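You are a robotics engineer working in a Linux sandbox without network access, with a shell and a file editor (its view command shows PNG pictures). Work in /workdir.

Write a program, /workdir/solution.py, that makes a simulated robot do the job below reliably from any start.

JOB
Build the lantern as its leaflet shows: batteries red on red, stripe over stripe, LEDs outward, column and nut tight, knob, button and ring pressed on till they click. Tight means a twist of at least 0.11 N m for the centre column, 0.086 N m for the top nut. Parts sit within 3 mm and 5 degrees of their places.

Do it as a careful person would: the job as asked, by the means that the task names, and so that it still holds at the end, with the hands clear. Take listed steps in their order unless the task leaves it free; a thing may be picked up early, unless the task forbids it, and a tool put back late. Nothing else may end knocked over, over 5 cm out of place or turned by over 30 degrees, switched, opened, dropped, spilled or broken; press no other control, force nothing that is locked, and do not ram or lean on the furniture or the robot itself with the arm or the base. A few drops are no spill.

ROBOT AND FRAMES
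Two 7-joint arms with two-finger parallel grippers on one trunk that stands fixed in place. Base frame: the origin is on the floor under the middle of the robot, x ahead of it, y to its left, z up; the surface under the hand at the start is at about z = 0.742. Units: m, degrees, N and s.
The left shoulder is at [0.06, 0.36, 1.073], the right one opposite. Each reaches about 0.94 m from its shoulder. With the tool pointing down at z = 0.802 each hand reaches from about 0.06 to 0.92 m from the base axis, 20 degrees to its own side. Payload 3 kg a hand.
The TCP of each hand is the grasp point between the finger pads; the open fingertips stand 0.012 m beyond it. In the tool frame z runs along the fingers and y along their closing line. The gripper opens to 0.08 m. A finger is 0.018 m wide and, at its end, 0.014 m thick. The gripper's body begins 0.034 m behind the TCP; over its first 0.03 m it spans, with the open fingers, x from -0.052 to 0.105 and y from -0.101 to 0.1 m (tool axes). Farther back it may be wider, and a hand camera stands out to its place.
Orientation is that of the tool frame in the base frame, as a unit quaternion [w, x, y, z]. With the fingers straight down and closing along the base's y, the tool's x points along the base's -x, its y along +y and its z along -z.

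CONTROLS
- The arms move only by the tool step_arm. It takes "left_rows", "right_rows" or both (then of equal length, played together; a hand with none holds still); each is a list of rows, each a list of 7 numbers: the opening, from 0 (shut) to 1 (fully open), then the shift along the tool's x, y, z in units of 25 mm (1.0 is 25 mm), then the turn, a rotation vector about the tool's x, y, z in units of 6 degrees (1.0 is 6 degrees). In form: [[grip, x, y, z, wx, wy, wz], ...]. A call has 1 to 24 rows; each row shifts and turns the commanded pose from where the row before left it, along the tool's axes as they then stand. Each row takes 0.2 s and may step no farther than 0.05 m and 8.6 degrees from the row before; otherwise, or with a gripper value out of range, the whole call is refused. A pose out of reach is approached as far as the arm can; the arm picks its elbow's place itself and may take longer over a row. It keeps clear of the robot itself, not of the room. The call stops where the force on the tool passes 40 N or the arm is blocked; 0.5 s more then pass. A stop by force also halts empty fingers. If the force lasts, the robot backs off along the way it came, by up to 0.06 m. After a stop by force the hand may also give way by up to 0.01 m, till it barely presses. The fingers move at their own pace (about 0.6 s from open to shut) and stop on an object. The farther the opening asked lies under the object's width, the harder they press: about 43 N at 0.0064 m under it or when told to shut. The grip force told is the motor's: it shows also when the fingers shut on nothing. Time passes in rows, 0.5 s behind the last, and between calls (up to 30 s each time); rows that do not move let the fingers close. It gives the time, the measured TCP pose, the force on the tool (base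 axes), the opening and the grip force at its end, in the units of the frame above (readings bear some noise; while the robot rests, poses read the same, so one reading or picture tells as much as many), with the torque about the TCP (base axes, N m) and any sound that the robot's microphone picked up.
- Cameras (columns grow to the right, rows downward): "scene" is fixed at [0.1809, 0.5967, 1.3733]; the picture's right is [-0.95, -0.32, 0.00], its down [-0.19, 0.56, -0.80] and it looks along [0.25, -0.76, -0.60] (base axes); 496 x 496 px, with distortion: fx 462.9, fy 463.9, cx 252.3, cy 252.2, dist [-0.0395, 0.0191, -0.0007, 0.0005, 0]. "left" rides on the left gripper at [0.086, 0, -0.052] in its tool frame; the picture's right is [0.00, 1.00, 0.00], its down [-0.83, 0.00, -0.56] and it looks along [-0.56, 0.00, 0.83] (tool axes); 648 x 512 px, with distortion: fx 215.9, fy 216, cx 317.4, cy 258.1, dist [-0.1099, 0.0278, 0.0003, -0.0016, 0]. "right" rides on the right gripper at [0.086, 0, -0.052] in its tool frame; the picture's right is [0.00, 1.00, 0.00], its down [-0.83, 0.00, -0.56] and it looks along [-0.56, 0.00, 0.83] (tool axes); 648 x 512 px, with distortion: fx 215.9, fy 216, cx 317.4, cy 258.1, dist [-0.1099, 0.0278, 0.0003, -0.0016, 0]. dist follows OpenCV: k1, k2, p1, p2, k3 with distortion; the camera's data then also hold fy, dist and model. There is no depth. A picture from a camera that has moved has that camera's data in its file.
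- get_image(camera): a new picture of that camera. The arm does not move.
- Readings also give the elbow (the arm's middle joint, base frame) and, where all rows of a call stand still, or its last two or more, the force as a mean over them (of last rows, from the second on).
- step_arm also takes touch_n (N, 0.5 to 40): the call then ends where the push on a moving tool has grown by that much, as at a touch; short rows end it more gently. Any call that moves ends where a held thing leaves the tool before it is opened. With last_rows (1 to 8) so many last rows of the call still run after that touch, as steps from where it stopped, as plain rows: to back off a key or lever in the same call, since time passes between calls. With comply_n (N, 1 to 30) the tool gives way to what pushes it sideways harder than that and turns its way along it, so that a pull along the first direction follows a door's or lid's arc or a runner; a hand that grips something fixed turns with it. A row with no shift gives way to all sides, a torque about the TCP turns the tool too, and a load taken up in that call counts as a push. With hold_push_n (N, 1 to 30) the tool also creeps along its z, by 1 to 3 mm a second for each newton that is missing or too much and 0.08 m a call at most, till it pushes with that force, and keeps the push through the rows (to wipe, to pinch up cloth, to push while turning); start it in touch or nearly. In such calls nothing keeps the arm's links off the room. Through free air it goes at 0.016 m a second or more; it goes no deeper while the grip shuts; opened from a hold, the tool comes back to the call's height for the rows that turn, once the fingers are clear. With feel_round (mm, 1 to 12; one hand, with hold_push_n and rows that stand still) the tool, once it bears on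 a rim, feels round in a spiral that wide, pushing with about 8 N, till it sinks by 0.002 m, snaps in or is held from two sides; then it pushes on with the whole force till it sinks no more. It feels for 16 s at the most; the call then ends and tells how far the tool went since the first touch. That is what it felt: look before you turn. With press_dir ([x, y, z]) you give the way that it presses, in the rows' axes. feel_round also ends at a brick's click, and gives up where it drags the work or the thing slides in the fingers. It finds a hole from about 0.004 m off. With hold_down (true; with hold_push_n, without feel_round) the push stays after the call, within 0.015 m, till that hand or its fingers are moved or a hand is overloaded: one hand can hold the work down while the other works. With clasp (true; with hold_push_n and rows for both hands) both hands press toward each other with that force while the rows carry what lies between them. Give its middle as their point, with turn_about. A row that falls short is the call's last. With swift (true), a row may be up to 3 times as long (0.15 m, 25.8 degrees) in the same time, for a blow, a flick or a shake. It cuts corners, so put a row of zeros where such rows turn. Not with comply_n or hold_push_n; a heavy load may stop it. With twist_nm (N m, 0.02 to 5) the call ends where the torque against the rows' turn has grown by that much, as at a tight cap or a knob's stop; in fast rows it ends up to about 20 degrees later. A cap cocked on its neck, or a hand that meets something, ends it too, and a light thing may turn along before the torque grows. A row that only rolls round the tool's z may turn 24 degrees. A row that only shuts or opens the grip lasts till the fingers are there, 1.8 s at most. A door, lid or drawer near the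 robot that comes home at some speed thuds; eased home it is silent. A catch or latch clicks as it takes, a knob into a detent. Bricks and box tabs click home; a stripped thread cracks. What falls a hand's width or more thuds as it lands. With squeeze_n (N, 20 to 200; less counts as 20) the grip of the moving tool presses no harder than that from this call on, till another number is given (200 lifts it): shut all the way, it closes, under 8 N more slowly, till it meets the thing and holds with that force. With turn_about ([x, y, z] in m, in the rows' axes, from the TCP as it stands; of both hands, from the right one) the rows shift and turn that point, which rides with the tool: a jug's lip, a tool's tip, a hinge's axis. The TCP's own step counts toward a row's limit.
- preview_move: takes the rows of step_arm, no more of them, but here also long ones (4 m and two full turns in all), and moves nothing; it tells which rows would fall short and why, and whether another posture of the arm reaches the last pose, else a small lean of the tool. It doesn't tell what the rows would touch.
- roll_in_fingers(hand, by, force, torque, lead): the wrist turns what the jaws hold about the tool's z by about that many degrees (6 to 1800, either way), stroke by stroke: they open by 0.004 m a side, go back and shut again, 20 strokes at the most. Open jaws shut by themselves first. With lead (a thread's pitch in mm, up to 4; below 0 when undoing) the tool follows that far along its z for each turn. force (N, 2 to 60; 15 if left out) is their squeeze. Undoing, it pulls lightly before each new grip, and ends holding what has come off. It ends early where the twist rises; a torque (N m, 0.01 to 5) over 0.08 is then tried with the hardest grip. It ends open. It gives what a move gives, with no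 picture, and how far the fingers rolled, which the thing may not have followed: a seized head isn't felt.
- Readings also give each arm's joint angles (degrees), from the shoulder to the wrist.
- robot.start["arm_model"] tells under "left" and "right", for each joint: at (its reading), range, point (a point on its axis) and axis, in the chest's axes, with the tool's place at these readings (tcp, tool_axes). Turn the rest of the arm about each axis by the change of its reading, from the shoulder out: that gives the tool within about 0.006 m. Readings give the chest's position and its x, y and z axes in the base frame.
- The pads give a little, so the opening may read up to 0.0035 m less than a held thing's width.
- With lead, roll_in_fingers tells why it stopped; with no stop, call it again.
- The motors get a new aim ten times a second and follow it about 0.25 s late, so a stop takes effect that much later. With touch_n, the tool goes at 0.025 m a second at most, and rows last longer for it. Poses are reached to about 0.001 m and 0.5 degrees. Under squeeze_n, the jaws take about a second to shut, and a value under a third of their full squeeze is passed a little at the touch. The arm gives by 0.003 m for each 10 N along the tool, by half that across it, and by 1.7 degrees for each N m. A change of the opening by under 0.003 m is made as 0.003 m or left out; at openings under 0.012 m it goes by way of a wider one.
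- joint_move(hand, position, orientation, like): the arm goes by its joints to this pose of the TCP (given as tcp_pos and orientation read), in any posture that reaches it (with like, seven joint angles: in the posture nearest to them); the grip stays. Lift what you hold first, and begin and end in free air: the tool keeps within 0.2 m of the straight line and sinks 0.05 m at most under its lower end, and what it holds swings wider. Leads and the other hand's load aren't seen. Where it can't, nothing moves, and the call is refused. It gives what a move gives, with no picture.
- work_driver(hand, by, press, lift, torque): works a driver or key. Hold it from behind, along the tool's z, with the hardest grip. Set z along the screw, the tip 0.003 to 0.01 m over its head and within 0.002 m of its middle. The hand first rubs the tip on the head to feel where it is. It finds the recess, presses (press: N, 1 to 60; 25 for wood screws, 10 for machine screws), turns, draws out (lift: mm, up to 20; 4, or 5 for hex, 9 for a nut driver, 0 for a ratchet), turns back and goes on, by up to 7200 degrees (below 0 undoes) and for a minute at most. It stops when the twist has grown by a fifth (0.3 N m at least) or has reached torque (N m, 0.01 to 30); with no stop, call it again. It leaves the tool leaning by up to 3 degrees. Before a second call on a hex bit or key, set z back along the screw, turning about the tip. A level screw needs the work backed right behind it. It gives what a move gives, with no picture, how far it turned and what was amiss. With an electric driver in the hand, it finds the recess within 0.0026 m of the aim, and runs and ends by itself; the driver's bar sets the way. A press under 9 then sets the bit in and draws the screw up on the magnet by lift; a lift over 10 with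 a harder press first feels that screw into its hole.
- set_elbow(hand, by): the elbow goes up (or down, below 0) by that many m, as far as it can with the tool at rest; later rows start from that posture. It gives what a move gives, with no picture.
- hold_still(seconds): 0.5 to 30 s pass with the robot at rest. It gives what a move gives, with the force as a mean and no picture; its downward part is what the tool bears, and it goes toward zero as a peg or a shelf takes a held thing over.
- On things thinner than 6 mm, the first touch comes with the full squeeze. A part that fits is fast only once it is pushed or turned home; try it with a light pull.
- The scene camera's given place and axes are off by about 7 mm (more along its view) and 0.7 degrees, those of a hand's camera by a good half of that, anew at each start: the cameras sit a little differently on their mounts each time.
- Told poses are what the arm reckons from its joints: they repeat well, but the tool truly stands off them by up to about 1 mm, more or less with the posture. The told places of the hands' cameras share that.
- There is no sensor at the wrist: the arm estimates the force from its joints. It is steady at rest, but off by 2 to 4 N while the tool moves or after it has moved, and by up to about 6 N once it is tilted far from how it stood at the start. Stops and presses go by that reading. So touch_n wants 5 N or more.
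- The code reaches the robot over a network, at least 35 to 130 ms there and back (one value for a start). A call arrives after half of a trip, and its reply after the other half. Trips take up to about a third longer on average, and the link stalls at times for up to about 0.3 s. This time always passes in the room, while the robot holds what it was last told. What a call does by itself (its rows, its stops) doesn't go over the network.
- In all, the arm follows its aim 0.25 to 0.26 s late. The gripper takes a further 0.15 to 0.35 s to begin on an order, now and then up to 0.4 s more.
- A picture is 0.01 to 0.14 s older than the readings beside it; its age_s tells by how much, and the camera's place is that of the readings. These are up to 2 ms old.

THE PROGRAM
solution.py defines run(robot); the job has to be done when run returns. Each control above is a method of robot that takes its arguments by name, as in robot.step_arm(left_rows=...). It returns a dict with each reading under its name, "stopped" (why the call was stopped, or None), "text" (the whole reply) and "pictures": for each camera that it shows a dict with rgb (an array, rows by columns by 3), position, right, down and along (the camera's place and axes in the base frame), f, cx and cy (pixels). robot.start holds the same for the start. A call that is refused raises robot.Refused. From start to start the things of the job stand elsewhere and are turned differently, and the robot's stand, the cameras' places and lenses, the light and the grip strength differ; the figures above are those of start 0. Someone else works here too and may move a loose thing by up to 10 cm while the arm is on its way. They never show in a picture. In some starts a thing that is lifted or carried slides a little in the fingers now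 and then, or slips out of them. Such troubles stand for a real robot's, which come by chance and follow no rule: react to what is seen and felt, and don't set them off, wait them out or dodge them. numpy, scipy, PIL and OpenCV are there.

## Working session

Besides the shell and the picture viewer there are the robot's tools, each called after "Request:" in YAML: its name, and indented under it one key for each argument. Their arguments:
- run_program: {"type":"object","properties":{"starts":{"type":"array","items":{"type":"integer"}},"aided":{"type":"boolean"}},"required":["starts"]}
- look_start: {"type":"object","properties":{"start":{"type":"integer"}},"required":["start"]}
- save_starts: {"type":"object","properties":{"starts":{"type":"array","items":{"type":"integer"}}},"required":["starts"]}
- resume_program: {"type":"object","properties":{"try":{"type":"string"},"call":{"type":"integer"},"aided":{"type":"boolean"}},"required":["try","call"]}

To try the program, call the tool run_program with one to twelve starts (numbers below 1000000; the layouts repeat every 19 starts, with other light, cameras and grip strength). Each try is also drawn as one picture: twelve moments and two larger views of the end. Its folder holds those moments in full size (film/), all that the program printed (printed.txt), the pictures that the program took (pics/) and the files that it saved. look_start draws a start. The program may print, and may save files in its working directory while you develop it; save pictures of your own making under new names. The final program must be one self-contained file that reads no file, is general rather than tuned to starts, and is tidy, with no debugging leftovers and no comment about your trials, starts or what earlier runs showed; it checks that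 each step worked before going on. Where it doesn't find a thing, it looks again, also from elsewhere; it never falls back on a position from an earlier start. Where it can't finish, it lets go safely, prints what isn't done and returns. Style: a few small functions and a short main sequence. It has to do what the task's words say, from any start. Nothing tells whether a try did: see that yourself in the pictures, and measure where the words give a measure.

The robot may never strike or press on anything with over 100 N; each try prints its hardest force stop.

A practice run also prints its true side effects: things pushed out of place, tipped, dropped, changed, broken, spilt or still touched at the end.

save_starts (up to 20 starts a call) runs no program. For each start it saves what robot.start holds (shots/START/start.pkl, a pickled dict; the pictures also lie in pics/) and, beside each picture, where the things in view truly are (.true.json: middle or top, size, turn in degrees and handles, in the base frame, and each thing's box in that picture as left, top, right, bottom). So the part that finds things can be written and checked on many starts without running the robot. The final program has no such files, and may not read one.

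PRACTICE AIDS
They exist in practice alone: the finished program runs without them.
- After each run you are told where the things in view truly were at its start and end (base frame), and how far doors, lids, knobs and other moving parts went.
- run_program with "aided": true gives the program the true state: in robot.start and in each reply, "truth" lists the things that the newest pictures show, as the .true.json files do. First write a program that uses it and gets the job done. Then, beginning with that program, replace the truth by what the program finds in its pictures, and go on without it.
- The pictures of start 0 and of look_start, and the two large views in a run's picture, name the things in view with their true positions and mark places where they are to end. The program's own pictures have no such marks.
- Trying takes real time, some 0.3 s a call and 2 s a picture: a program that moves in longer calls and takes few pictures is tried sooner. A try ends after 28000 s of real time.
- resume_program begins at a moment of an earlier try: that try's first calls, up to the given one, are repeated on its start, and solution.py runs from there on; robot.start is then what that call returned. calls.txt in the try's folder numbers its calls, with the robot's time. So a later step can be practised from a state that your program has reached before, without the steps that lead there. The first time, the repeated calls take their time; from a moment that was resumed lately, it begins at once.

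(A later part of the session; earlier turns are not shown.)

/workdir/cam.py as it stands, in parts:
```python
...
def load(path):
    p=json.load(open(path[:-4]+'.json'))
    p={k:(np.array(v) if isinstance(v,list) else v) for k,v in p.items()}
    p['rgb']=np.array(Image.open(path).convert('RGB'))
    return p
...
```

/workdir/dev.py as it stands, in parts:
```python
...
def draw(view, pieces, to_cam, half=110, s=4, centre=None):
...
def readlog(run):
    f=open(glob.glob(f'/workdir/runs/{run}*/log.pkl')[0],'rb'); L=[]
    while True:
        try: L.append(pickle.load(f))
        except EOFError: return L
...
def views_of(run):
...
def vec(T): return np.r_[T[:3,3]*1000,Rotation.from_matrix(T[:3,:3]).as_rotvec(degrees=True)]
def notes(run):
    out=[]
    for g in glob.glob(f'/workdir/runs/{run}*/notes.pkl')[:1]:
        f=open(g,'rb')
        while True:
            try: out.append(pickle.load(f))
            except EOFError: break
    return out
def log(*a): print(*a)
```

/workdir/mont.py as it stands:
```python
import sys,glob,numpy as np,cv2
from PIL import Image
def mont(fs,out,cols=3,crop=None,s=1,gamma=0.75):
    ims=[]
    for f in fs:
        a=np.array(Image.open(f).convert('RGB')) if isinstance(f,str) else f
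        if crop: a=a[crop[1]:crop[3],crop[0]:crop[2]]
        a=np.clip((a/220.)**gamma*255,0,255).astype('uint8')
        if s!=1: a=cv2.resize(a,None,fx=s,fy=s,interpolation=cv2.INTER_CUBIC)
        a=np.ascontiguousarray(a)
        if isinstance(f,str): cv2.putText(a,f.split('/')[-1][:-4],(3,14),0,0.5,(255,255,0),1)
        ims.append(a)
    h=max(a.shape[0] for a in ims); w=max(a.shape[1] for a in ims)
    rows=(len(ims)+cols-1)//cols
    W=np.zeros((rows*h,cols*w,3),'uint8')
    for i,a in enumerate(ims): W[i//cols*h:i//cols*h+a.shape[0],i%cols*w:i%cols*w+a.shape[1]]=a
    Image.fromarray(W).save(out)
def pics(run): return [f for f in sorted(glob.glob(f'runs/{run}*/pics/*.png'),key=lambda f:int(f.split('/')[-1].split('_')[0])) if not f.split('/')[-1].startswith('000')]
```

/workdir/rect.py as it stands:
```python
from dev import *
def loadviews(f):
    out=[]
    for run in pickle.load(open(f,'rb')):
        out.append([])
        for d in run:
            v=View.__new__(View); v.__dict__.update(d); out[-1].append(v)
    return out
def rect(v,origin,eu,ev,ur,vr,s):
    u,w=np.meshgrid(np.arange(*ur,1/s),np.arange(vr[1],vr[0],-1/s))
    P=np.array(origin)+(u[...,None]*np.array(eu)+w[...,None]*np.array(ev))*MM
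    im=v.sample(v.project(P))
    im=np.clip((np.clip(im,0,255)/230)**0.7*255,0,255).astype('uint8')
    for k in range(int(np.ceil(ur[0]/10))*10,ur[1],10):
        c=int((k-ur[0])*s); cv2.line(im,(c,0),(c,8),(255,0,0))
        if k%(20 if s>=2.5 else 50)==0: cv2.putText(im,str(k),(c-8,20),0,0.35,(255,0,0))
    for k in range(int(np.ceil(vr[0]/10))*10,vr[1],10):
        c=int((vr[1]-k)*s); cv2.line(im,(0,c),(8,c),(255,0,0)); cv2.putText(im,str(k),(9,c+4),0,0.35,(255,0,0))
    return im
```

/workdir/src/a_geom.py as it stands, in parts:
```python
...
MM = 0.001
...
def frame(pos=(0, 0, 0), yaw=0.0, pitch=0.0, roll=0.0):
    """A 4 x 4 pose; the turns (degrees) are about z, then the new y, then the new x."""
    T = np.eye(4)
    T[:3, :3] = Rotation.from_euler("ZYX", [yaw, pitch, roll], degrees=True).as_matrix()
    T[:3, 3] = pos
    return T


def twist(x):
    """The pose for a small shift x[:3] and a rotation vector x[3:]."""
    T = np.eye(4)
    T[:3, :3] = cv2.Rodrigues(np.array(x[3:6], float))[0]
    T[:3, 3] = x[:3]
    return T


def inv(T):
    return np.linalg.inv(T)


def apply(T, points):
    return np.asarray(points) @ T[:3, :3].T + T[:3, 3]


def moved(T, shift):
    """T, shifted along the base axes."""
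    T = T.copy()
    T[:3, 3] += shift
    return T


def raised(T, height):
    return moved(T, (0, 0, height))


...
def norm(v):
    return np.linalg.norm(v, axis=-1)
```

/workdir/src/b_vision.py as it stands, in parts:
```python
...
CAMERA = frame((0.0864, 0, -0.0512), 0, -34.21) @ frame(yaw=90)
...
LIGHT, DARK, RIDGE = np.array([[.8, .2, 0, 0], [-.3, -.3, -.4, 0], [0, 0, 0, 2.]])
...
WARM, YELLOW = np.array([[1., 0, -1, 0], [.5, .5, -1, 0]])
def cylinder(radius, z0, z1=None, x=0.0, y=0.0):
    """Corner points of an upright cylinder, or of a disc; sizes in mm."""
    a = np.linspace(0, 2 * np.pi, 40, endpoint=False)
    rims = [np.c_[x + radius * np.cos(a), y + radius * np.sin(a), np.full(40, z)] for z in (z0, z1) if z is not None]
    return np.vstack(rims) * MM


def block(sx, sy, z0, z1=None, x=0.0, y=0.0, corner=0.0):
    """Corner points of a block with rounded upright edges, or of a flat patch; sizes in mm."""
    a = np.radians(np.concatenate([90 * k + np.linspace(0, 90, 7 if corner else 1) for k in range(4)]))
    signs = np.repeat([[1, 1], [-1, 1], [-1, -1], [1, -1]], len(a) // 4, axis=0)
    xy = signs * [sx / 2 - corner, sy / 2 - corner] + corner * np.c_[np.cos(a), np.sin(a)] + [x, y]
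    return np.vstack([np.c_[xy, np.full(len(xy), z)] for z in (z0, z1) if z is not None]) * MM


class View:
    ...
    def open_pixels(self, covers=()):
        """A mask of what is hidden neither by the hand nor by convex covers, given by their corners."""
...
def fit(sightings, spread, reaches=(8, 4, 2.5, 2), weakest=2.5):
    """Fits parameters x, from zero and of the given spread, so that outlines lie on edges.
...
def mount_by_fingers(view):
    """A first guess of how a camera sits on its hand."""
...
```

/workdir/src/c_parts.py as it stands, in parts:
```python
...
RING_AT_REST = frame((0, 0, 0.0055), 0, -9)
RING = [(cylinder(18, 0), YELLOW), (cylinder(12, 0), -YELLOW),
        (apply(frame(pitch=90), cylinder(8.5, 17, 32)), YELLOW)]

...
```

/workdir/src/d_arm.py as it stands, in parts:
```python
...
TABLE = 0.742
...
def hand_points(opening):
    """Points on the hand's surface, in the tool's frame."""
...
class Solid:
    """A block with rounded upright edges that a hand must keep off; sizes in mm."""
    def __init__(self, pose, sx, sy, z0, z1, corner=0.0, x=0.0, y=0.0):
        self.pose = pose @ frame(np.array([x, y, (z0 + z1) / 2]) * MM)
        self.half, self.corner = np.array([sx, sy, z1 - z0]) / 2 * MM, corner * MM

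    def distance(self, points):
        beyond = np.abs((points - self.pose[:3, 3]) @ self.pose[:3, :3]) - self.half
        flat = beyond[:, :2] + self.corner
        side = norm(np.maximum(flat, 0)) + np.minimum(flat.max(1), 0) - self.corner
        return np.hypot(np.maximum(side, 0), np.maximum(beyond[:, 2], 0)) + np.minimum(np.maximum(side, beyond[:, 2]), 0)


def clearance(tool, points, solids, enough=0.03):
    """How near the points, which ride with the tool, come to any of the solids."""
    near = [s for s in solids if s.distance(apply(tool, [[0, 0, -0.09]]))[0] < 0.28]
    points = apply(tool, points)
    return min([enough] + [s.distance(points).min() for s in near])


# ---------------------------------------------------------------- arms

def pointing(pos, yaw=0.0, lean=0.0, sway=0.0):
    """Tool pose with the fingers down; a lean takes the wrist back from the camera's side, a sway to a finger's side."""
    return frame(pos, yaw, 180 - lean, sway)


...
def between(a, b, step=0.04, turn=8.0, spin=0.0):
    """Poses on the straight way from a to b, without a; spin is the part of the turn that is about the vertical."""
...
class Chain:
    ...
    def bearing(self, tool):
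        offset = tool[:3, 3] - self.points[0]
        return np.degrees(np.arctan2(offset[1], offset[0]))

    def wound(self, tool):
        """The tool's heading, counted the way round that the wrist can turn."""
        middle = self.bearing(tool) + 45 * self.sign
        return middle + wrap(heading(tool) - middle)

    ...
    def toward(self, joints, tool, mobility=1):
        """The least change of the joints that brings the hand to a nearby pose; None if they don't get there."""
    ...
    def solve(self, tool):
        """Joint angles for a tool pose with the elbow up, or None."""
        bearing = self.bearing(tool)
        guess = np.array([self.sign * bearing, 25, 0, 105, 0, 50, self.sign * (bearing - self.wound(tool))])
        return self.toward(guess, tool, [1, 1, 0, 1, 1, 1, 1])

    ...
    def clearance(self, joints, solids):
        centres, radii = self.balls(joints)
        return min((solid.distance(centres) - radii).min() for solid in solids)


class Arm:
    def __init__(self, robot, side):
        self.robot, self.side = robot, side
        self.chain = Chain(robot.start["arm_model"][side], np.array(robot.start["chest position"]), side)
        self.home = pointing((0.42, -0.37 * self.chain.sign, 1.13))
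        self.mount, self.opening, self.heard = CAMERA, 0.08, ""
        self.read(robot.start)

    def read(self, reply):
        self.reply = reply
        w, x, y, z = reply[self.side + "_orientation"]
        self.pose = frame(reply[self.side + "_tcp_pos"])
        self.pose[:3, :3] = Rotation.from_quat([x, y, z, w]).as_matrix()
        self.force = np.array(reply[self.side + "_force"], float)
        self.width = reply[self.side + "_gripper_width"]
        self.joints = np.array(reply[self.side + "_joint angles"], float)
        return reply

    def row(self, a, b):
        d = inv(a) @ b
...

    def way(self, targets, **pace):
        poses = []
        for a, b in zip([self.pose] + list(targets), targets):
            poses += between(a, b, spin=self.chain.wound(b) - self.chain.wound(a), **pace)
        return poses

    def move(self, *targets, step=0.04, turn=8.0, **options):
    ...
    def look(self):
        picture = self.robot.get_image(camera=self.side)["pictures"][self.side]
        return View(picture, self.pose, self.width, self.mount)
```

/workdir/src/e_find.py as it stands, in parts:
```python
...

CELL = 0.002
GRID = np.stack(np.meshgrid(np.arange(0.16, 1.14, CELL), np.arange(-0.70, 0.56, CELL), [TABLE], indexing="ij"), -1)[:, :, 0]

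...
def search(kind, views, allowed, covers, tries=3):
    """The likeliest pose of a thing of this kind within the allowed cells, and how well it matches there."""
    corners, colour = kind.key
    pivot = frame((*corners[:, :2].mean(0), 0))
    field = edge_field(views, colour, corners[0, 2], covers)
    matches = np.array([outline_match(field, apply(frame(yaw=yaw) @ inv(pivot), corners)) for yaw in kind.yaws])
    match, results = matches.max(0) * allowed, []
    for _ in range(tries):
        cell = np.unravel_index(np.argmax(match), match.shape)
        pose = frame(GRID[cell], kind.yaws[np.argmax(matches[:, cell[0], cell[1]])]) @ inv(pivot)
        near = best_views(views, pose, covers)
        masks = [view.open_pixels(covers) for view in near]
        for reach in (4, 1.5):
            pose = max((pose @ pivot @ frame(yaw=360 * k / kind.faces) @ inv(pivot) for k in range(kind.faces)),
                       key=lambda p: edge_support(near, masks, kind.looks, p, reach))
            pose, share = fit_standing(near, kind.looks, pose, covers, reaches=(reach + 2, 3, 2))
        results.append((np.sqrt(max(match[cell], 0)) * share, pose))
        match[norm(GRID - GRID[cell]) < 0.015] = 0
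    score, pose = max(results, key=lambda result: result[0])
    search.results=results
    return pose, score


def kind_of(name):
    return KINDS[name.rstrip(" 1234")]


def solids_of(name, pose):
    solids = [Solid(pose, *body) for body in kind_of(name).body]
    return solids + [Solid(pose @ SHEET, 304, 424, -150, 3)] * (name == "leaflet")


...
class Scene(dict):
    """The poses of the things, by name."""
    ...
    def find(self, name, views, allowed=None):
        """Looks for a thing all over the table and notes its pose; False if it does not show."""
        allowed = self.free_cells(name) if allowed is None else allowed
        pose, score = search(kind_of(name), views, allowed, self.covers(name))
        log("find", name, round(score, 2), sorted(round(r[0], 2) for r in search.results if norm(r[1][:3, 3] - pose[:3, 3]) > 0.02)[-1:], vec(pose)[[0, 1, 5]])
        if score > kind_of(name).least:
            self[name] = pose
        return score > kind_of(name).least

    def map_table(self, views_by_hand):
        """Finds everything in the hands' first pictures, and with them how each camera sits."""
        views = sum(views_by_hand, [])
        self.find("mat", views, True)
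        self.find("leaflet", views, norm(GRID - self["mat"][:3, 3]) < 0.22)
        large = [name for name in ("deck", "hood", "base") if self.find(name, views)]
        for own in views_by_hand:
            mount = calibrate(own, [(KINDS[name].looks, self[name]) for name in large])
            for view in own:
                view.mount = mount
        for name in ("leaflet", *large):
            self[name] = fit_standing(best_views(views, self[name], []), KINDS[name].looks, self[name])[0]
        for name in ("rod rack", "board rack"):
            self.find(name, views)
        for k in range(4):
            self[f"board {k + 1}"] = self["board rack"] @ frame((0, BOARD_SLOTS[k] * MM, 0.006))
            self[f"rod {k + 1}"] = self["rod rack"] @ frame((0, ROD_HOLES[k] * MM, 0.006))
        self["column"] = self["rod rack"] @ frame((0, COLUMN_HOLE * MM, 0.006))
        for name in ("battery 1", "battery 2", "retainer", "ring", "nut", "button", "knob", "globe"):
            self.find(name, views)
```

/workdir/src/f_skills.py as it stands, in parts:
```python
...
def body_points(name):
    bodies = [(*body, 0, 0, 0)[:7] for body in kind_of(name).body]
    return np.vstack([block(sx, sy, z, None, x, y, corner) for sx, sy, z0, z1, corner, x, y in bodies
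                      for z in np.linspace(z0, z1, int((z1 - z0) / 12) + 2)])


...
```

```bash
cd /workdir && cut -c1-230 runs/011_start17/printed.txt | tail -42; cut -c1-230 runs/014_start17/printed.txt | grep -v '^   truth' | tail -50
```

```text
plan battery 1 left 1.27 [   0.      0.     30.   -127.28  127.28    0.  ] (0, 0)
refit battery 1 [ 0.38  1.51  0.    0.    0.   -0.65] 0.48
#25 down False off [ 0.09  0.36  0.1   0.14 -0.31  0.17] pos [ 491.8 -220.3   29.9] err [ 0.9 -0.1  0.9] F [-0.2  1.8  0.2] T [-0.04, -0.04, 0.2] w 0.08 0.1 
#26 grip pos [ 491.8 -220.3   29.8] err [ 0.9 -0.1  0.8] F [0.6 0.6 0.4] T [0.06, 0.01, 0.2] w 0.0648 28.2 
#27 lifted pos [ 491.4 -220.2   89.8] err [ 0.5 -0.   0.8] F [ 0.1  0.1 -3.3] T [0.0, 0.05, 0.07] w 0.0648 27.8 
lantern base [-0.84 -1.3   0.    0.    0.    0.25] 0.86
#33 over [  0.32   0.09 -20.2   -0.22  -0.41  -0.  ] pos [504.8 -80.1  54. ] err [0.3 0.  1. ] F [-1.5  1.6  0. ] T [-0.2, -0.21, 0.04] w 0.0648 27.7 
#34 in True [-0.35  0.14 -1.4  -0.07 -0.35 -0.  ] pos [504.3 -79.5  35.2] err [0. 0. 0.] F [0.2 0.  0.2] T [-0.05, -0.01, 0.15] w 0.0648 27.6 ["stopped in row 18 (left hand): the force on the tool changed by as much as was asked; 
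#35 rest [-0.35  0.14 -1.4  -0.07 -0.35 -0.  ] pos [504.3 -79.5  35.2] err [0. 0. 0.] F [ 0.2 -0.3  0.1] T [0.03, -0.11, 0.14] w 0.0648 28.1 
#36 opened pos [504.3 -79.5  35.2] err [0. 0. 0.] F [ 0.2 -0.4 -0.1] T [-0.01, -0.03, 0.15] w 0.0796 0.1 
   truth lantern base [0.517, -0.094, 0.752] yaw 40.0 tilt 0 z [0, 20]
   truth battery [0.698, 0.176, 0.759] yaw -100.0 tilt 0 z [0, 35]
   truth battery [0.505, -0.079, 0.765] yaw 40.0 tilt 0 z [5, 40]
== state battery 1 call 39
plan battery 2 left 1.23 [   0.      0.     30.   -127.28  127.28    0.  ] (0, 0)
refit battery 2 [-0.57  0.71  0.    0.    0.    0.24] 0.51
#49 down False off [-0.36 -0.02  0.5  -0.02 -0.23 -0.14] pos [698.4 176.1  29.5] err [ 1.3 -1.1 -0.5] F [ 1.  -0.2  0.3] T [-0.17, 0.14, 0.04] w 0.0796 0.1 
#50 grip pos [698.2 176.1  29.4] err [ 1.1 -1.1 -0.6] F [ 0.5  0.9 -1.6] T [-0.27, 0.09, 0.04] w 0.0648 27.9 
#51 lifted pos [698.2 176.3  89.6] err [ 1.1 -0.9 -0.4] F [ 0.3  1.6 -2.7] T [-0.23, -0.11, 0.16] w 0.0648 27.9 
lantern base [ 0.05  0.45  0.    0.    0.   -0.16] 0.88
#58 over [  0.36  -0.24 -19.8    0.12  -0.11  -0.11] pos [ 529.8 -108.6   53.2] err [ 0.1 -0.4  0.9] F [ 0.5  1.9 -2.1] T [-0.31, 0.08, 0.23] w 0.0648 28.2 
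#59 in True [-0.1   0.12 -1.2   0.02 -0.07 -0.01] pos [ 529.2 -108.4   34.6] err [0. 0. 0.] F [0.8 0.2 1. ] T [-0.13, -0.16, 0.18] w 0.0648 28.5 ["stopped in row 17 (left hand): the force on the tool changed by as much as was aske
#60 rest [-0.1   0.12 -1.2   0.02 -0.07 -0.01] pos [ 529.2 -108.4   34.6] err [0. 0. 0.] F [0.7 0.4 1.2] T [-0.13, -0.17, 0.19] w 0.0648 27.8 
#61 opened pos [ 529.2 -108.4   34.6] err [0. 0. 0.] F [0.5 0.4 1.2] T [-0.08, -0.2, 0.2] w 0.0796 0.1 
   truth lantern base [0.517, -0.094, 0.752] yaw 40.0 tilt 0 z [0, 20]
   truth battery [0.53, -0.109, 0.764] yaw 40.0 tilt 0 z [5, 40]
   truth battery [0.505, -0.079, 0.765] yaw 40.0 tilt 0 z [5, 40]
== state battery 2 call 64
plan deck right 1.22 [  0.     0.    50.   127.28 127.28  -0.  ] (0, 0)
refit deck [-0.46 -0.7   0.    0.    0.   -0.1 ] 0.89
#75 down False off [ 0.07  0.01  0.2   0.02  0.26 -0.15] pos [480.6 152.7  49.8] err [-0.7  0.9  1.9] F [-1.2 -0.9  0.6] T [0.0, -0.05, 0.08] w 0.0699 0.2 
#76 grip pos [480.6 152.7  49.8] err [-0.7  0.9  1.9] F [-1.3 -0.9  0.8] T [0.03, -0.06, 0.09] w 0.0507 28.4 
#77 lifted pos [480.9 152.7 109.8] err [-0.4  0.9  1.9] F [-1.7 -2.3  0.3] T [0.1, -0.15, -0.01] w 0.0507 28.1 
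lantern base [0.39 0.05 0.   0.   0.   0.18] 0.93
== state deck over call 81
#84 over [ -0.42   0.37 -29.6    0.24  -0.25   0.08] pos [517.9 -93.6  89.9] err [-0.5  1.1  1.2] F [-0.8  0.  -0.1] T [0.06, -0.13, -0.11] w 0.0507 27.7 
#85 in True [-0.43  0.22  0.5  -0.02  0.   -0.02] pos [517.7 -93.6  59.8] err [0. 0. 0.] F [-2.  -0.7  1.4] T [0.04, -0.16, -0.04] w 0.0507 28.1 ["stopped in row 23 (right hand): the force on the tool changed by as much as was ask
#86 rest [-0.43  0.22  0.5  -0.02  0.   -0.02] pos [517.7 -93.6  59.8] err [0. 0. 0.] F [-1.9 -0.5  1.3] T [0.03, -0.16, -0.02] w 0.0507 27.6 
#87 opened pos [517.7 -93.7  59.8] err [ 0.  -0.1  0. ] F [-1.9 -0.4  1.3] T [0.03, -0.15, -0.03] w 0.0697 0.1 
   truth lantern base [0.517, -0.094, 0.752] yaw 40.0 tilt 0 z [0, 20]
   truth lantern deck [0.518, -0.094, 0.778] yaw 40.0 tilt 0 z [10, 62]
== state deck call 90
plan board 1 left 1.27 [   0.      0.     64.   -127.28  127.28    0.  ] (0, 0)
refit board rack [ 0.84  0.04  0.    0.    0.   -0.04] 0.96
#183 down False off [-0.08  0.02 -0.4 ] pos [639.5 267.7  69.6] F [ 0.3 -0.4  0.2] T [0.06, 0.02, 0.26] w 0.0199 0.1 
#184 grip pos [639.4 267.7  69.6] F [ 0.3 -0.3  0.2] T [0.06, 0.02, 0.26] w 0.0015 28.1 
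#185 lifted pos [639.1 267.2 109.4] F [-0.8 -0.1 -1.1] T [0.01, -0.25, -0.02] w 0.0015 28.1 
lantern deck [ 0.19 -2.93  0.    0.    0.    0.07] 0.83
#195 in True [ 0.05 -0.02  0.2 ] pos [ 507.4 -106.4  113.8] F [-2.   2.5 -0.5] T [-0.26, -0.2, 0.21] w 0.0015 27.8 
#196 opened pos [ 507.5 -106.4  113.8] F [-2.   2.5 -0.5] T [-0.26, -0.2, 0.21] w 0.0125 0.0 
plan board 2 left 0.63 [  0.     0.    64.   127.28 127.28  -0.  ] (0, 0)
refit board rack [ 0.51  0.74  0.    0.    0.   -0.1 ] 0.97
#205 down False off [-0.29  0.02  0.2 ] pos [639.  226.4  70.2] F [-2.   2.2  0.3] T [-0.24, -0.27, 0.17] w 0.0196 0.0 
#206 grip pos [639.4 226.4  70.3] F [-0.7  0.2  0.9] T [-0.04, -0.14, 0.21] w 0.0009 28.1 
#207 lifted pos [639.1 226.6 110. ] F [-1.7  1.2 -3.7] T [-0.07, -0.28, 0.08] w 0.0009 28.3 
lantern deck [-1.09  0.1   0.    0.    0.    0.34] 0.83
#215 in True [ 0.68 -0.5  -0.  ] pos [ 528.4 -109.1  114.3] F [ 1.4  0.7 -0.4] T [0.17, 0.13, 0.27] w 0.0009 28.0 
#216 opened pos [ 528.3 -109.1  114.2] F [ 1.4  0.5 -1. ] T [0.17, 0.13, 0.26] w 0.0129 0.1 
plan board 3 left 0.25 [   0.      0.     64.   -127.28  127.28    0.  ] (0, 0)
refit board rack [ 0.96 -1.08  0.    0.    0.   -0.12] 0.97
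#223 down False off [ 0.2  -0.06  0.3 ] pos [639.9 182.5  70.3] F [-0.6  1.6 -2. ] T [-0.24, -0.05, -0.05] w 0.0199 0.1 
#224 grip pos [639.9 182.5  70.3] F [-0.7  1.5 -1.9] T [-0.25, -0.06, -0.05] w 0.0009 28.5 
#225 lifted pos [639.6 182.7 110.1] F [ 0.7  0.4 -1.7] T [0.03, -0.05, 0.14] w 0.0009 28.0 
lantern deck [ 0.98  1.53  0.    0.    0.   -0.23] 0.86
#235 in True [-0.6   0.05  0.1 ] pos [528.5 -85.8 114.4] F [0.9 1.3 0.3] T [-0.1, -0.05, 0.08] w 0.0009 27.7 
#236 opened pos [528.5 -85.8 114.4] F [0.9 1.3 0.1] T [-0.1, -0.06, 0.09] w 0.0129 0.1 
plan board 4 right 0.28 [   0.      0.     64.   -127.28  127.28    0.  ] (0, 0)
refit board rack [ 1.51  0.46  0.    0.    0.   -0.08] 0.96
#244 down False off [-0.04 -0.2  -0.1 ] pos [640.2 141.9  69.9] F [-0.1 -1.3  0.4] T [0.09, -0.09, -0.09] w 0.0203 0.1 
#245 grip pos [640.2 141.9  69.8] F [ 0.  -1.3  0.4] T [0.09, -0.08, -0.1] w 0.0015 28.0 
#246 lifted pos [640.3 142.  109.7] F [-1.5 -2.4 -0.1] T [0.16, -0.21, -0.04] w 0.0015 27.9 
lantern deck [ 0.4  -1.2   0.    0.    0.    0.15] 0.8
#255 in True [0.07 0.38 0.4 ] pos [509.1 -84.4 114.2] F [-0.7 -2.3  0.2] T [0.16, -0.08, -0.16] w 0.0015 28.5 
#256 opened pos [509.1 -84.4 114.1] F [-0.8 -2.3  0.3] T [0.17, -0.07, -0.16] w 0.0125 0.0 
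== state boards call 258
plan column right 1.4 [  0.   0. 160.   0. 180.   0.] (0, 345)
refit rod rack [ 0.12 -2.42  0.    0.    0.    0.12] 0.86
#264 down False off [ 0.04 -0.12 -0.6 ] pos [ 666.  -383.   165.4] F [-1.2 -1.6  1.5] T [0.03, -0.11, -0.01] w 0.0245 0.1 
#265 grip pos [ 666.  -383.   165.4] F [-1.2 -1.5  1.5] T [0.05, -0.1, -0.01] w 0.0076 27.9 
#266 lifted pos [ 665.9 -382.6  215.6] F [ 0.  -3.7 -0.1] T [0.34, 0.05, 0.01] w 0.0076 27.8 
lantern deck [ 0.76 -0.32  0.    0.    0.   -0.04] 0.8
lantern deck [-0.61  0.39  0.    0.    0.    0.01] 0.76
#278 over [ 0.33  1.06 59.2 ] pos [519.4 -95.  225.1] F [-0.2 -1.6  1.2] T [-0.01, -0.11, 0.11] w 0.0076 27.9 
== state column over call 278
#280 in True [0.63 0.36 5.5 ] pos [519.7 -95.7 171.4] F [-2.1 -2.1  0.6] T [-0.03, -0.12, -0.12] w 0.0076 28.2 
== state column in call 282
#283 roll [-1.57  1.56  3.6 ] pos [517.5 -94.5 169.5] F [ 0.2 -2.7  2.4] T [0.27, 0.08, 0.05] w 0.0146 0.1 ['fingers rolled: 720.0', 'strokes: 6']
['fingers rolled: 720.0', 'strokes: 6']
#285 roll [-1.27  2.26  1.3 ] pos [517.8 -93.8 167.2] F [-1.6 -2.7  1.7] T [0.23, -0.14, -0.04] w 0.0146 0.2 ['fingers rolled: 720.0', 'strokes: 6']
['fingers rolled: 720.0', 'strokes: 6']
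#287 roll [-0.37  1.56  0.7 ] pos [518.7 -94.5 166.6] F [ 0.1 -1.3 -0.4] T [0.17, -0.03, 0.02] w 0.0144 0.0 ['fingers rolled: 12.0', 'strokes: 2', 'stopped: the twist at the wrist rose to the torque asked for']
['fingers rolled: 12.0', 'strokes: 2', 'stopped: the twist at the wrist rose to the torque asked for']
```

```bash
cd /workdir && python3 - <<'E'
from dev import *
exec(open('rect.py').read().split('from dev import *')[1])
L,V=views_of('011')
S=[d for n,_,d in notes('011') if n=='state']
for d in S: print(d['label'], vec(d['scene']['base']))
base=S[1]['scene']['base']
v=[v for v in V if v.n==30][0]
ims=[]
for z in (8,10,12,14):
    pieces=[(block(66,23,z,y=19.3),DARK),(block(70,27,z,y=19.3),DARK),(block(66,23,z,y=-19.3),DARK),(block(70,27,z,y=-19.3),DARK),(block(92,92,20,corner=11),DARK),(block(87,87,20,corner=9),DARK)]
    ims.append(draw(v,pieces,inv(v.camera)@base,100,4))
mont(ims,'tmp/a.png',2,gamma=1)
E
```

```text
survey [517.1  -92.6  742.     0.     0.    39.85]
battery 1 [517.28 -94.14 742.     0.     0.    40.11]
battery 2 [517.03 -93.76 742.     0.     0.    39.95]
deck over [517.29 -93.47 742.     0.     0.    40.13]
deck [517.29 -93.47 742.     0.     0.    40.13]
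```

View /workdir/tmp/a.png

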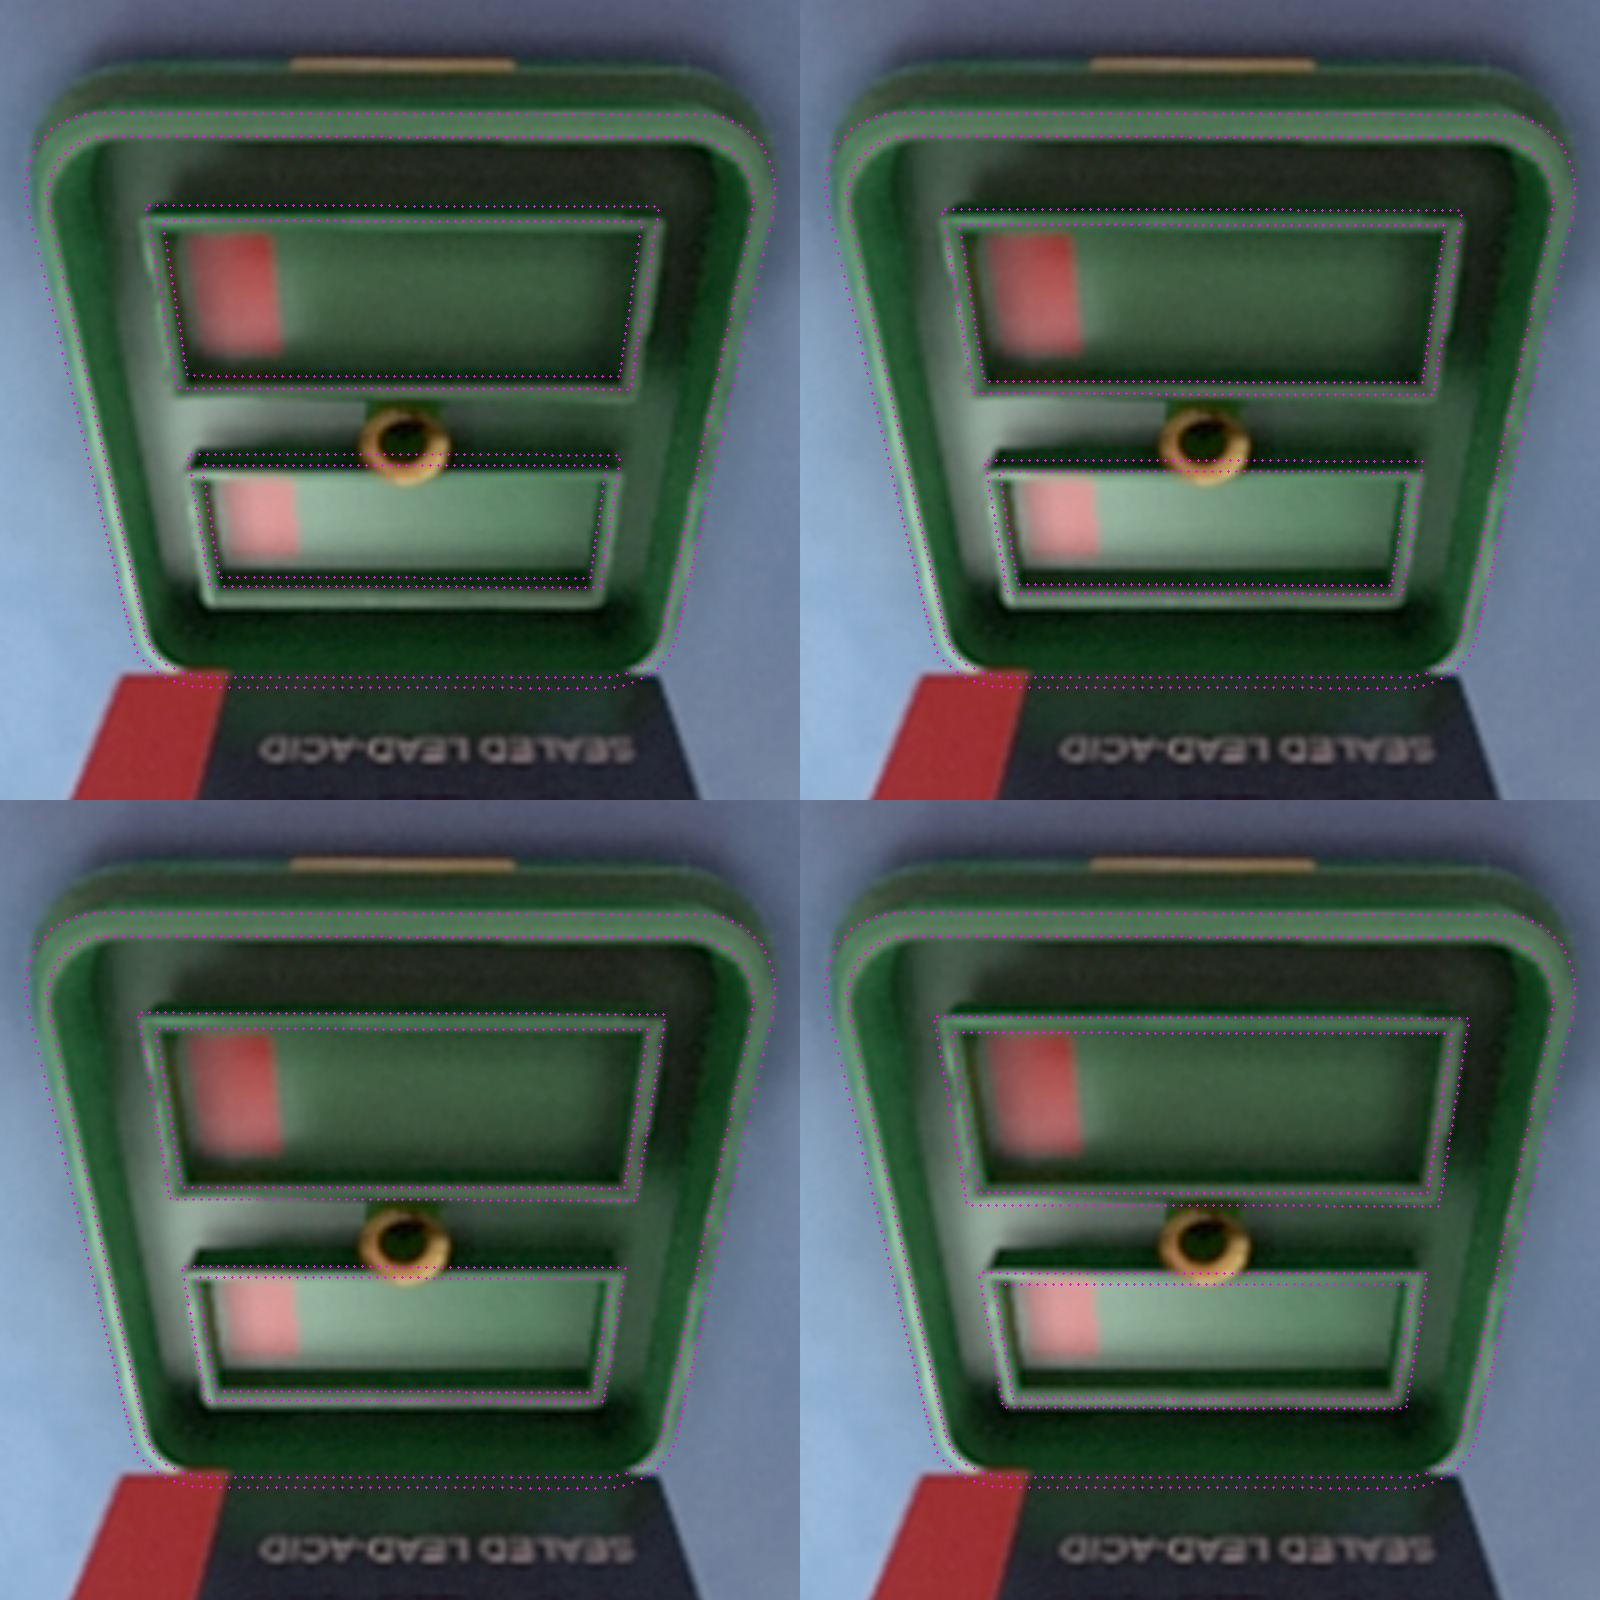

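```bash
cd /workdir && cp -r src old/src_021 && python3 - <<'E'
import re
p='src/d_arm.py'; s=open(p).read()
old=s[s.index('def clearance(tool'):s.index('# ---------------------------------------------------------------- arms')]
new='''def clearance(tool, points, solids, enough=0.03):
    """How near the points, which ride with the tool, come to any of the solids."""
    points = apply(tool, points)
    low, high = points.min(0), points.max(0)
    least = enough
    for solid in solids:
        if (solid.low - least < high).all() and (solid.high + least > low).all():
            near = points[((points > solid.low - enough) & (points < solid.high + enough)).all(1)]
            least = min(least, solid.distance(near).min(initial=enough))
    return least


'''
s=s.replace(old,new)
s=s.replace('''        self.half, self.corner = np.array([sx, sy, z1 - z0]) / 2 * MM, corner * MM
''','''        self.half, self.corner = np.array([sx, sy, z1 - z0]) / 2 * MM, corner * MM
        extent = np.abs(self.pose[:3, :3]) @ self.half
        self.low, self.high = self.pose[:3, 3] - extent, self.pose[:3, 3] + extent
''')
s=s.replace('''        return min((solid.distance(centres) - radii).min() for solid in solids)
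''','''        lowest = (centres[:, 2] - radii).min()
        return min([0.1] + [(solid.distance(centres) - radii).min() for solid in solids if solid.high[2] > lowest - 0.06])
''')
s=s.replace('''        self.mount, self.opening, self.heard = CAMERA, 0.08, ""
''','''        self.mount, self.opening, self.heard = CAMERA, 0.08, ""
''')
s=s.replace('''        self.joints = np.array(reply[self.side + "_joint angles"], float)
        return reply
''','''        self.joints = np.array(reply[self.side + "_joint angles"], float)
        self.heard += str(reply.get("heard", ""))
        return reply
''')
s=s.replace('''    """Tool pose with the fingers down; a lean takes the wrist back from the camera's side, a sway to a finger's side."""''',
'''    """Tool pose with the fingers down; a lean takes the wrist to the camera's side, a sway to a finger's side."""''')
open(p,'w').write(s)
p='src/c_parts.py'; s=open(p).read()
s=s.replace("cylinder(8.5, 17, 32)","cylinder(8.2, 16.5, 30)")
open(p,'w').write(s)
E
cat > src/f_bench.py <<'E'
# ---------------------------------------------------------------- the two arms at the table

class Trouble(Exception):
    """A step did not work."""


class Lost(Trouble):
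    """A thing is not where it should be: on its spot, or in the fingers."""


# Places (x, y, heading) from which the hands look at the table: first always, then only for what is missed.
SURVEY = {"left": [(0.72, 0.16, -20), (0.52, -0.05, -80), (0.50, 0.22, 0)],
          "right": [(0.50, -0.37, 0), (0.72, -0.37, 20), (0.55, -0.10, 80)]}
MORE_VIEWS = [(0.72, -0.27, 110), (0.70, 0.10, -120), (0.70, -0.42, 70), (0.68, -0.08, 100), (0.40, -0.42, 0),
              (0.40, -0.15, 0), (0.40, 0.15, 0), (0.58, 0.28, -60), (0.56, -0.44, 60)]
LOOKOUT = 1.045


@functools.cache
def body_points(name):
    return np.vstack([block(sx, sy, z, None, x, y, corner) for sx, sy, z0, z1, corner, x, y in bodies_of(name)
                      for z in np.linspace(z0, z1, int((z1 - z0) / 12) + 2)])


@dataclass
class Load:
    """The thing in a hand."""
    name: str
    pose: np.ndarray        # in the tool's frame
    width: float


class Bench:
    """The two arms, and what is known of the table and of the lantern so far."""

    def __init__(self, robot):
        self.robot = robot
        self.arms = [Arm(robot, "left"), Arm(robot, "right")]
        self.arm, self.load = self.arms[0], None
        self.scene, self.built = Scene(), {"base": np.eye(4)}

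    def survey(self):
        """Finds all things, and how the cameras sit."""
        views = []
        for arm in self.arms[::-1]:
            arm.move(raised(arm.pose, max(0, 1.05 - arm.pose[2, 3])), arm.home)
        for arm in self.arms:
            views.append([])
            for x, y, yaw in SURVEY[arm.side]:
                arm.move(pointing((x, y, LOOKOUT), yaw, -15))
                views[-1].append(arm.look())
            arm.move(arm.home)
            mount = mount_by_fingers(views[-1][0])
            for view in views[-1]:
                view.mount = mount
        self.scene.map_table(views)
        for arm, own in zip(self.arms, views):
            arm.mount = own[0].mount
        for name in LOOSE:
            if name not in self.scene:
                self.look_for(name)

    def look_for(self, name):
        """Searches the table for a loose thing, first where it was last, then from ever more sides."""
        spots = list(MORE_VIEWS)
        if name in self.scene:
            x, y = self.scene.pop(name)[:2, 3]
            spots.sort(key=lambda spot: np.hypot(spot[0] - x, spot[1] - y))
            spots.insert(0, (np.clip(x, 0.4, 0.72), np.clip(y, -0.42, 0.28), 0))
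        views = []
        for x, y, yaw in spots:
            self.use(self.arms[int(y < 0)])
            self.travel(pointing((x, y, LOOKOUT), yaw, -15))
            views.append(self.arm.look())
            if self.scene.find(name, views):
                return
        raise Trouble(f"the {name} is nowhere to be seen")

    def set_lantern(self, pose):
        for name, place in self.built.items():
            self.scene[name] = pose @ place

    def use(self, arm):
        """Makes an arm the working one, with the other out of its way."""
        if arm is not self.arm:
            self.park()
        self.arm = arm

    def park(self):
        if norm(self.arm.pose[:3, 3] - self.arm.home[:3, 3]) > 0.01:
            self.travel(self.arm.home)

    def obstacles(self, arm, *without):
        other = self.arms[arm is self.arms[0]]
        return self.scene.solids(*without) + [Solid(other.home, 230, 230, -450, 20, 100)]

    def check_load(self):
        if self.load and self.arm.width < min(self.load.width - 0.004, self.load.width / 3 + 0.0001):
            name, self.load = self.load.name, None
            log("LOST", name, vec(self.arm.pose))
            raise Lost(f"the {name} slipped out of the fingers")

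    def move(self, *targets, **pace):
        arrived = self.arm.move(*targets, **pace)
        self.check_load()
        if not arrived:
            raise Trouble("the arm was stopped on its way")

    def ways(self, goal):
        """Ways to the goal, lowest first: up, across and down, also with a swerve away from the side wall."""
        start = self.arm.pose
        lowest = min(max(start[2, 3], goal[2, 3]), min(start[2, 3], goal[2, 3]) + 0.1)
        for height in lowest + np.arange(0, 0.3, 0.02):
            ends = [raised(end, max(0, height - end[2, 3])) for end in (start, goal)]
            yield ends
            if min(start[1, 3], goal[1, 3]) < -0.38:
                yield [ends[0]] + [moved(end, (0, max(0, -0.38 - end[1, 3]), 0)) for end in ends] + [ends[1]]

    def arm_follows(self, stops, solids):
        """Whether the joints can lead the tool through the stops, with the arm clear of everything."""
        chain, joints = self.arm.chain, self.arm.joints
        ease, room = min(chain.ease(joints) - 3, 0), min(chain.clearance(joints, solids) - 0.003, 0.003)
        for pose in self.arm.way(stops):
            joints = chain.toward(joints, pose)
            if chain.ease(joints) < ease or chain.clearance(joints, solids) < room:
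                log("arm cannot follow", vec(pose), joints)
                return False
        return True

    def travel(self, goal, gap=0.015):
        """Takes the working hand to the goal over the lowest clear way."""
        arm, carried = self.arm, [self.load] * bool(self.load)
        points = np.vstack([hand_points(round(max(arm.opening, arm.width), 3))]
                           + [apply(load.pose, body_points(load.name)) for load in carried])
        solids = self.obstacles(arm, *[load.name for load in carried])
        gap = min([gap] + [clearance(raised(end, 0.3), points, solids[:-1]) - 0.002 for end in (arm.pose, goal)])
        if abs(arm.joints[2]) > 25:
            self.straighten_arm()
        for stops in self.ways(goal):
            across = [stops[0]] + [pose for a, b in zip(stops, stops[1:]) for pose in arm.leg(a, b, step=0.015, turn=6)]
            if all(clearance(pose, points, solids[:-1]) >= gap for pose in across) and self.arm_follows(stops + [goal], solids):
                return self.move(*stops, goal)
        raise Trouble("there is no clear way for the arm")

    def straighten_arm(self):
        """Takes out the sideways swing that the elbow gathers."""
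        log("straighten", self.arm.joints)

    def comfort(self, arm, tool, opening, solids):
        """1 or more where the hand has room and the arm is at ease, below 0 where it cannot go."""
        if norm(tool[:3, 3] - arm.chain.points[0]) > 0.95:
            return -9.0
        room = min(clearance(raised(tool, up), hand_points(round(opening, 3)), solids) for up in (0, 0.03))
        if room < 0:
            return -1 + room
        postures = [arm.chain.solve(raised(tool, up)) for up in (0, 0.08)]
        ease = min(map(arm.chain.ease, postures))
        if ease > 0:
            room = min(room, arm.chain.clearance(postures[0], solids) / 2)
        natural = 1 - abs(arm.chain.wound(tool) - arm.chain.bearing(tool)) / 180
        return min(room / 0.008, ease / 20, 1) + 0.1 * min(room / 0.03, 1) + 0.1 * min(ease / 45, 1) + 0.1 * natural
E
rm src/f_skills.py
python3 - <<'E'
p='/workdir/src/d_arm.py'; s=open(p).read()
s=s.replace('''    def way(self, targets, **pace):
        poses = []
        for a, b in zip([self.pose] + list(targets), targets):
            poses += between(a, b, spin=self.chain.wound(b) - self.chain.wound(a), **pace)
        return poses
''','''    def leg(self, a, b, **pace):
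        return between(a, b, spin=self.chain.wound(b) - self.chain.wound(a), **pace)

    def way(self, targets, **pace):
        return [pose for a, b in zip([self.pose, *targets], targets) for pose in self.leg(a, b, **pace)]
''')
open(p,'w').write(s)
p='/workdir/src/e_find.py'; s=open(p).read()
s=s.replace('''def solids_of(name, pose):
    solids = [Solid(pose, *body) for body in kind_of(name).body]''','''def bodies_of(name):
    return [(*body, 0, 0, 0)[:7] for body in kind_of(name).body]


def solids_of(name, pose):
    solids = [Solid(pose, *body) for body in bodies_of(name)]''')
s=s.replace('''    bodies = [(*body, 0, 0, 0)[:7] for body in kind_of(name).body]
    covers = [block(sx, sy, z0, z1, x, y, corner) for sx, sy, z0, z1, corner, x, y in bodies]''','''    covers = [block(sx, sy, z0, z1, x, y, corner) for sx, sy, z0, z1, corner, x, y in bodies_of(name)]''')
s=s.replace('''        large = [name for name in ("deck", "hood", "base") if self.find(name, views)]''','''        large = [name for name in LOOSE[:3] if self.find(name, views)]''')
s=s.replace('''        for name in ("battery 1", "battery 2", "retainer", "ring", "nut", "button", "knob", "globe"):
''','''        for name in LOOSE[3:]:
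''')
s=s.replace('''CELL = 0.002
''','''LOOSE = ("deck", "hood", "base", "battery 1", "battery 2", "retainer", "ring", "nut", "button", "knob", "globe")
CELL = 0.002
''')
s=s.replace('''    search.results=results
''','''    log("search", [(round(r[0], 2), vec(r[1])[[0, 1]].round()) for r in results])
''')
s=s.replace('''round(score, 2), sorted(round(r[0], 2) for r in search.results if norm(r[1][:3, 3] - pose[:3, 3]) > 0.02)[-1:], vec''','round(score, 2), vec')
open(p,'w').write(s)
E
python3 - <<'E'
from dev import *
import dev
def site_score(S,x,y):
    solids=S.solids('base')
    p=np.array([[x,y,TABLE+0.1]]); q=np.array([[x,y,TABLE+0.005]])
    room=min(s.distance(p)[0] for s in solids); foot=min(s.distance(q)[0] for s in solids)
    late=min(np.hypot(*(S[n][:2,3]-[x,y])) for n in ('nut','ring') if n in S)
    reach=np.hypot(x-0.06,abs(y)+0.36)
    return room,foot,late,reach
for f in sorted(glob.glob('tmp/det_*.pkl')):
    S0,M=pickle.load(open(f,'rb')); S=Scene(S0); s=int(f.split('start')[1][:-4])%19
    def score(x,y):
        room,foot,late,reach=site_score(S,x,y)
        return min((room-0.08)/0.05,(foot-0.07)/0.03,(late-0.09)/0.07,(0.80-reach)/0.08,(x-0.3)/0.1,1.2)
    b=S['base'][:2,3]
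    best=max((score(x,y),x,y) for x in np.arange(0.34,0.66,0.02) for y in np.arange(-0.24,0.2,0.02))
    print(s,b,np.array(site_score(S,*b))*1000,'%.2f'%score(*b),'best',np.array(best),np.array(site_score(S,*best[1:]))*1000)
E
```

```text
0 [ 0.55 -0.15] [112.32  92.3  116.13 708.73] 0.37 best [ 1.02  0.56 -0.1 ] [130.93 103.35 167.93 679.41]
1 [0.66 0.02] [130.31 105.69 120.69 709.13] 0.44 best [0.8  0.64 0.06] [120.05 101.57 159.85 716.1 ]
2 [0.54 0.05] [142.62 113.77 183.62 631.39] 1.20 best [1.2  0.56 0.04] [147.02 119.24 179.94 640.31]
3 [ 0.54 -0.  ] [108.84  84.72 123.07 598.34] 0.47 best [0.74 0.52 0.08] [117.15  92.92 142.94 636.55]
4 [ 0.61 -0.12] [133.69 105.99 296.89 731.83] 0.85 best [ 1.2   0.6  -0.06] [146.3  112.23 359.58 684.11]
5 [ 0.57 -0.14] [ 91.67  67.26 134.22 714.94] -0.09 best [ 1.11  0.42 -0.2 ] [137.56 103.16 168.09 665.73]
6 [0.57 0.07] [115.77  96.47 180.41 667.38] 0.72 best [1.04 0.58 0.1 ] [131.93 115.37 202.44 694.26]
7 [ 0.48 -0.25] [127.9   92.81 107.81 745.32] 0.25 best [ 1.05  0.44 -0.18] [134.86 119.24 163.72 660.3 ]
8 [ 0.42 -0.29] [123.48 100.54 247.8  743.97] 0.70 best [ 1.    0.4  -0.04] [138.03 107.96 499.31 524.98]
9 [ 0.61 -0.04] [126.69  98.02 195.25 680.21] 0.93 best [1.2  0.64 0.02] [153.14 126.71 239.16 693.4 ]
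11 [ 0.5  -0.04] [122.95  87.86 195.7  589.46] 0.60 best [1.2  0.46 0.08] [142.24 122.76 317.51 594.64]
16 [ 0.71 -0.13] [125.58 105.04 279.37 817.09] -0.21 best [ 1.17  0.42 -0.22] [149.4  122.16 171.99 682.64]
```

```bash
cd /workdir && python3 - <<'E'
from dev import *
for d in sorted(glob.glob('runs/*')):
    r=d.split('/')[-1]
    try: L=readlog(r)
    except Exception as e: continue
    seen=set()
    for l in L:
        for t in l[2].get('truth',[]):
            if 'ring' in t['name']:
                k=str(t)
                if k not in seen: seen.add(k); print(r,t)
E
ls runs/020*/pics | tail -5; tail -5 runs/020*/printed.txt | cut -c1-200
```

```text
018_start17 {'name': 'hanging ring', 'centre': [0.755, -0.489, 0.747], 'size': [0.038, 0.016, 0.048], 'yaw': 148.0, 'tilt': 95, 'foot_top_z': [0.736, 0.758]}
019_start17 {'name': 'hanging ring', 'centre': [0.755, -0.489, 0.747], 'size': [0.038, 0.016, 0.048], 'yaw': 148.0, 'tilt': 95, 'foot_top_z': [0.736, 0.758]}
020_start17 {'name': 'hanging ring', 'centre': [0.755, -0.489, 0.747], 'size': [0.038, 0.016, 0.048], 'yaw': 148.0, 'tilt': 95, 'foot_top_z': [0.736, 0.758]}
021_start17 {'name': 'hanging ring', 'centre': [0.755, -0.489, 0.747], 'size': [0.038, 0.016, 0.048], 'yaw': 148.0, 'tilt': 95, 'foot_top_z': [0.736, 0.758]}
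560_right.png
562_right.json
562_right.png
564_right.json
564_right.png
    B.travel(arm, viewpose(B.scene['ring'][:3, 3], yaw, lean, 0.13 if lean <= 0 else 0.15)); arm.look()
    ~~~~~~~~^^^^^^^^^^^^^^^^^^^^^^^^^^^^^^^^^^^^^^^^^^^^^^^^^^^^^^^^^^^^^^^^^^^^^^^^^^^^^^^
  File "solution.py", line 692, in travel
    raise Trouble("the arm was stopped on its way")
<run_path>.Trouble: the arm was stopped on its way
```

```bash
cd /workdir && python3 - <<'E'
from dev import *
L,V=views_of('020')
S=[d for n,_,d in notes('020') if n=='state'][-1]['scene']
ims=[]
W=V[-3:]
own=[(cylinder(18,0),YELLOW),(cylinder(12,0),-YELLOW),(apply(frame(pitch=90), cylinder(8, 16.5, 30)), YELLOW)]
P=S['ring']@RING_AT_REST
x,sh=fit([(v,v.open_pixels(),own,lambda x,c=inv(v.camera):c@P@twist(x)) for v in W],[.004]*3+[.1]*3)
P=P@twist(x); print(vec(P),sh,Rotation.from_matrix(P[:3,:3]).as_euler('ZYX',degrees=True))
for v in W:
    print(v.n,vec(v.tool))
    ims.append(draw(v,own,inv(v.camera)@P,55,5))
mont(ims,'tmp/a.png',3,gamma=1)
E
```

```text
[ 757.67 -484.22  746.16   -4.98   -5.63 -121.37] [0.7186776888915916, 0.8032441864177841, 0.678443256658108] [-121.61   -5.84    2.05]
48 [ 771.5  -483.2   798.5     0.36 -180.     -0.18]
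50 [ 775.   -456.2   790.8    80.61 -140.5    14.48]
52 [ 750.8  -472.5   798.3  -155.81   89.67   -0.18]
```

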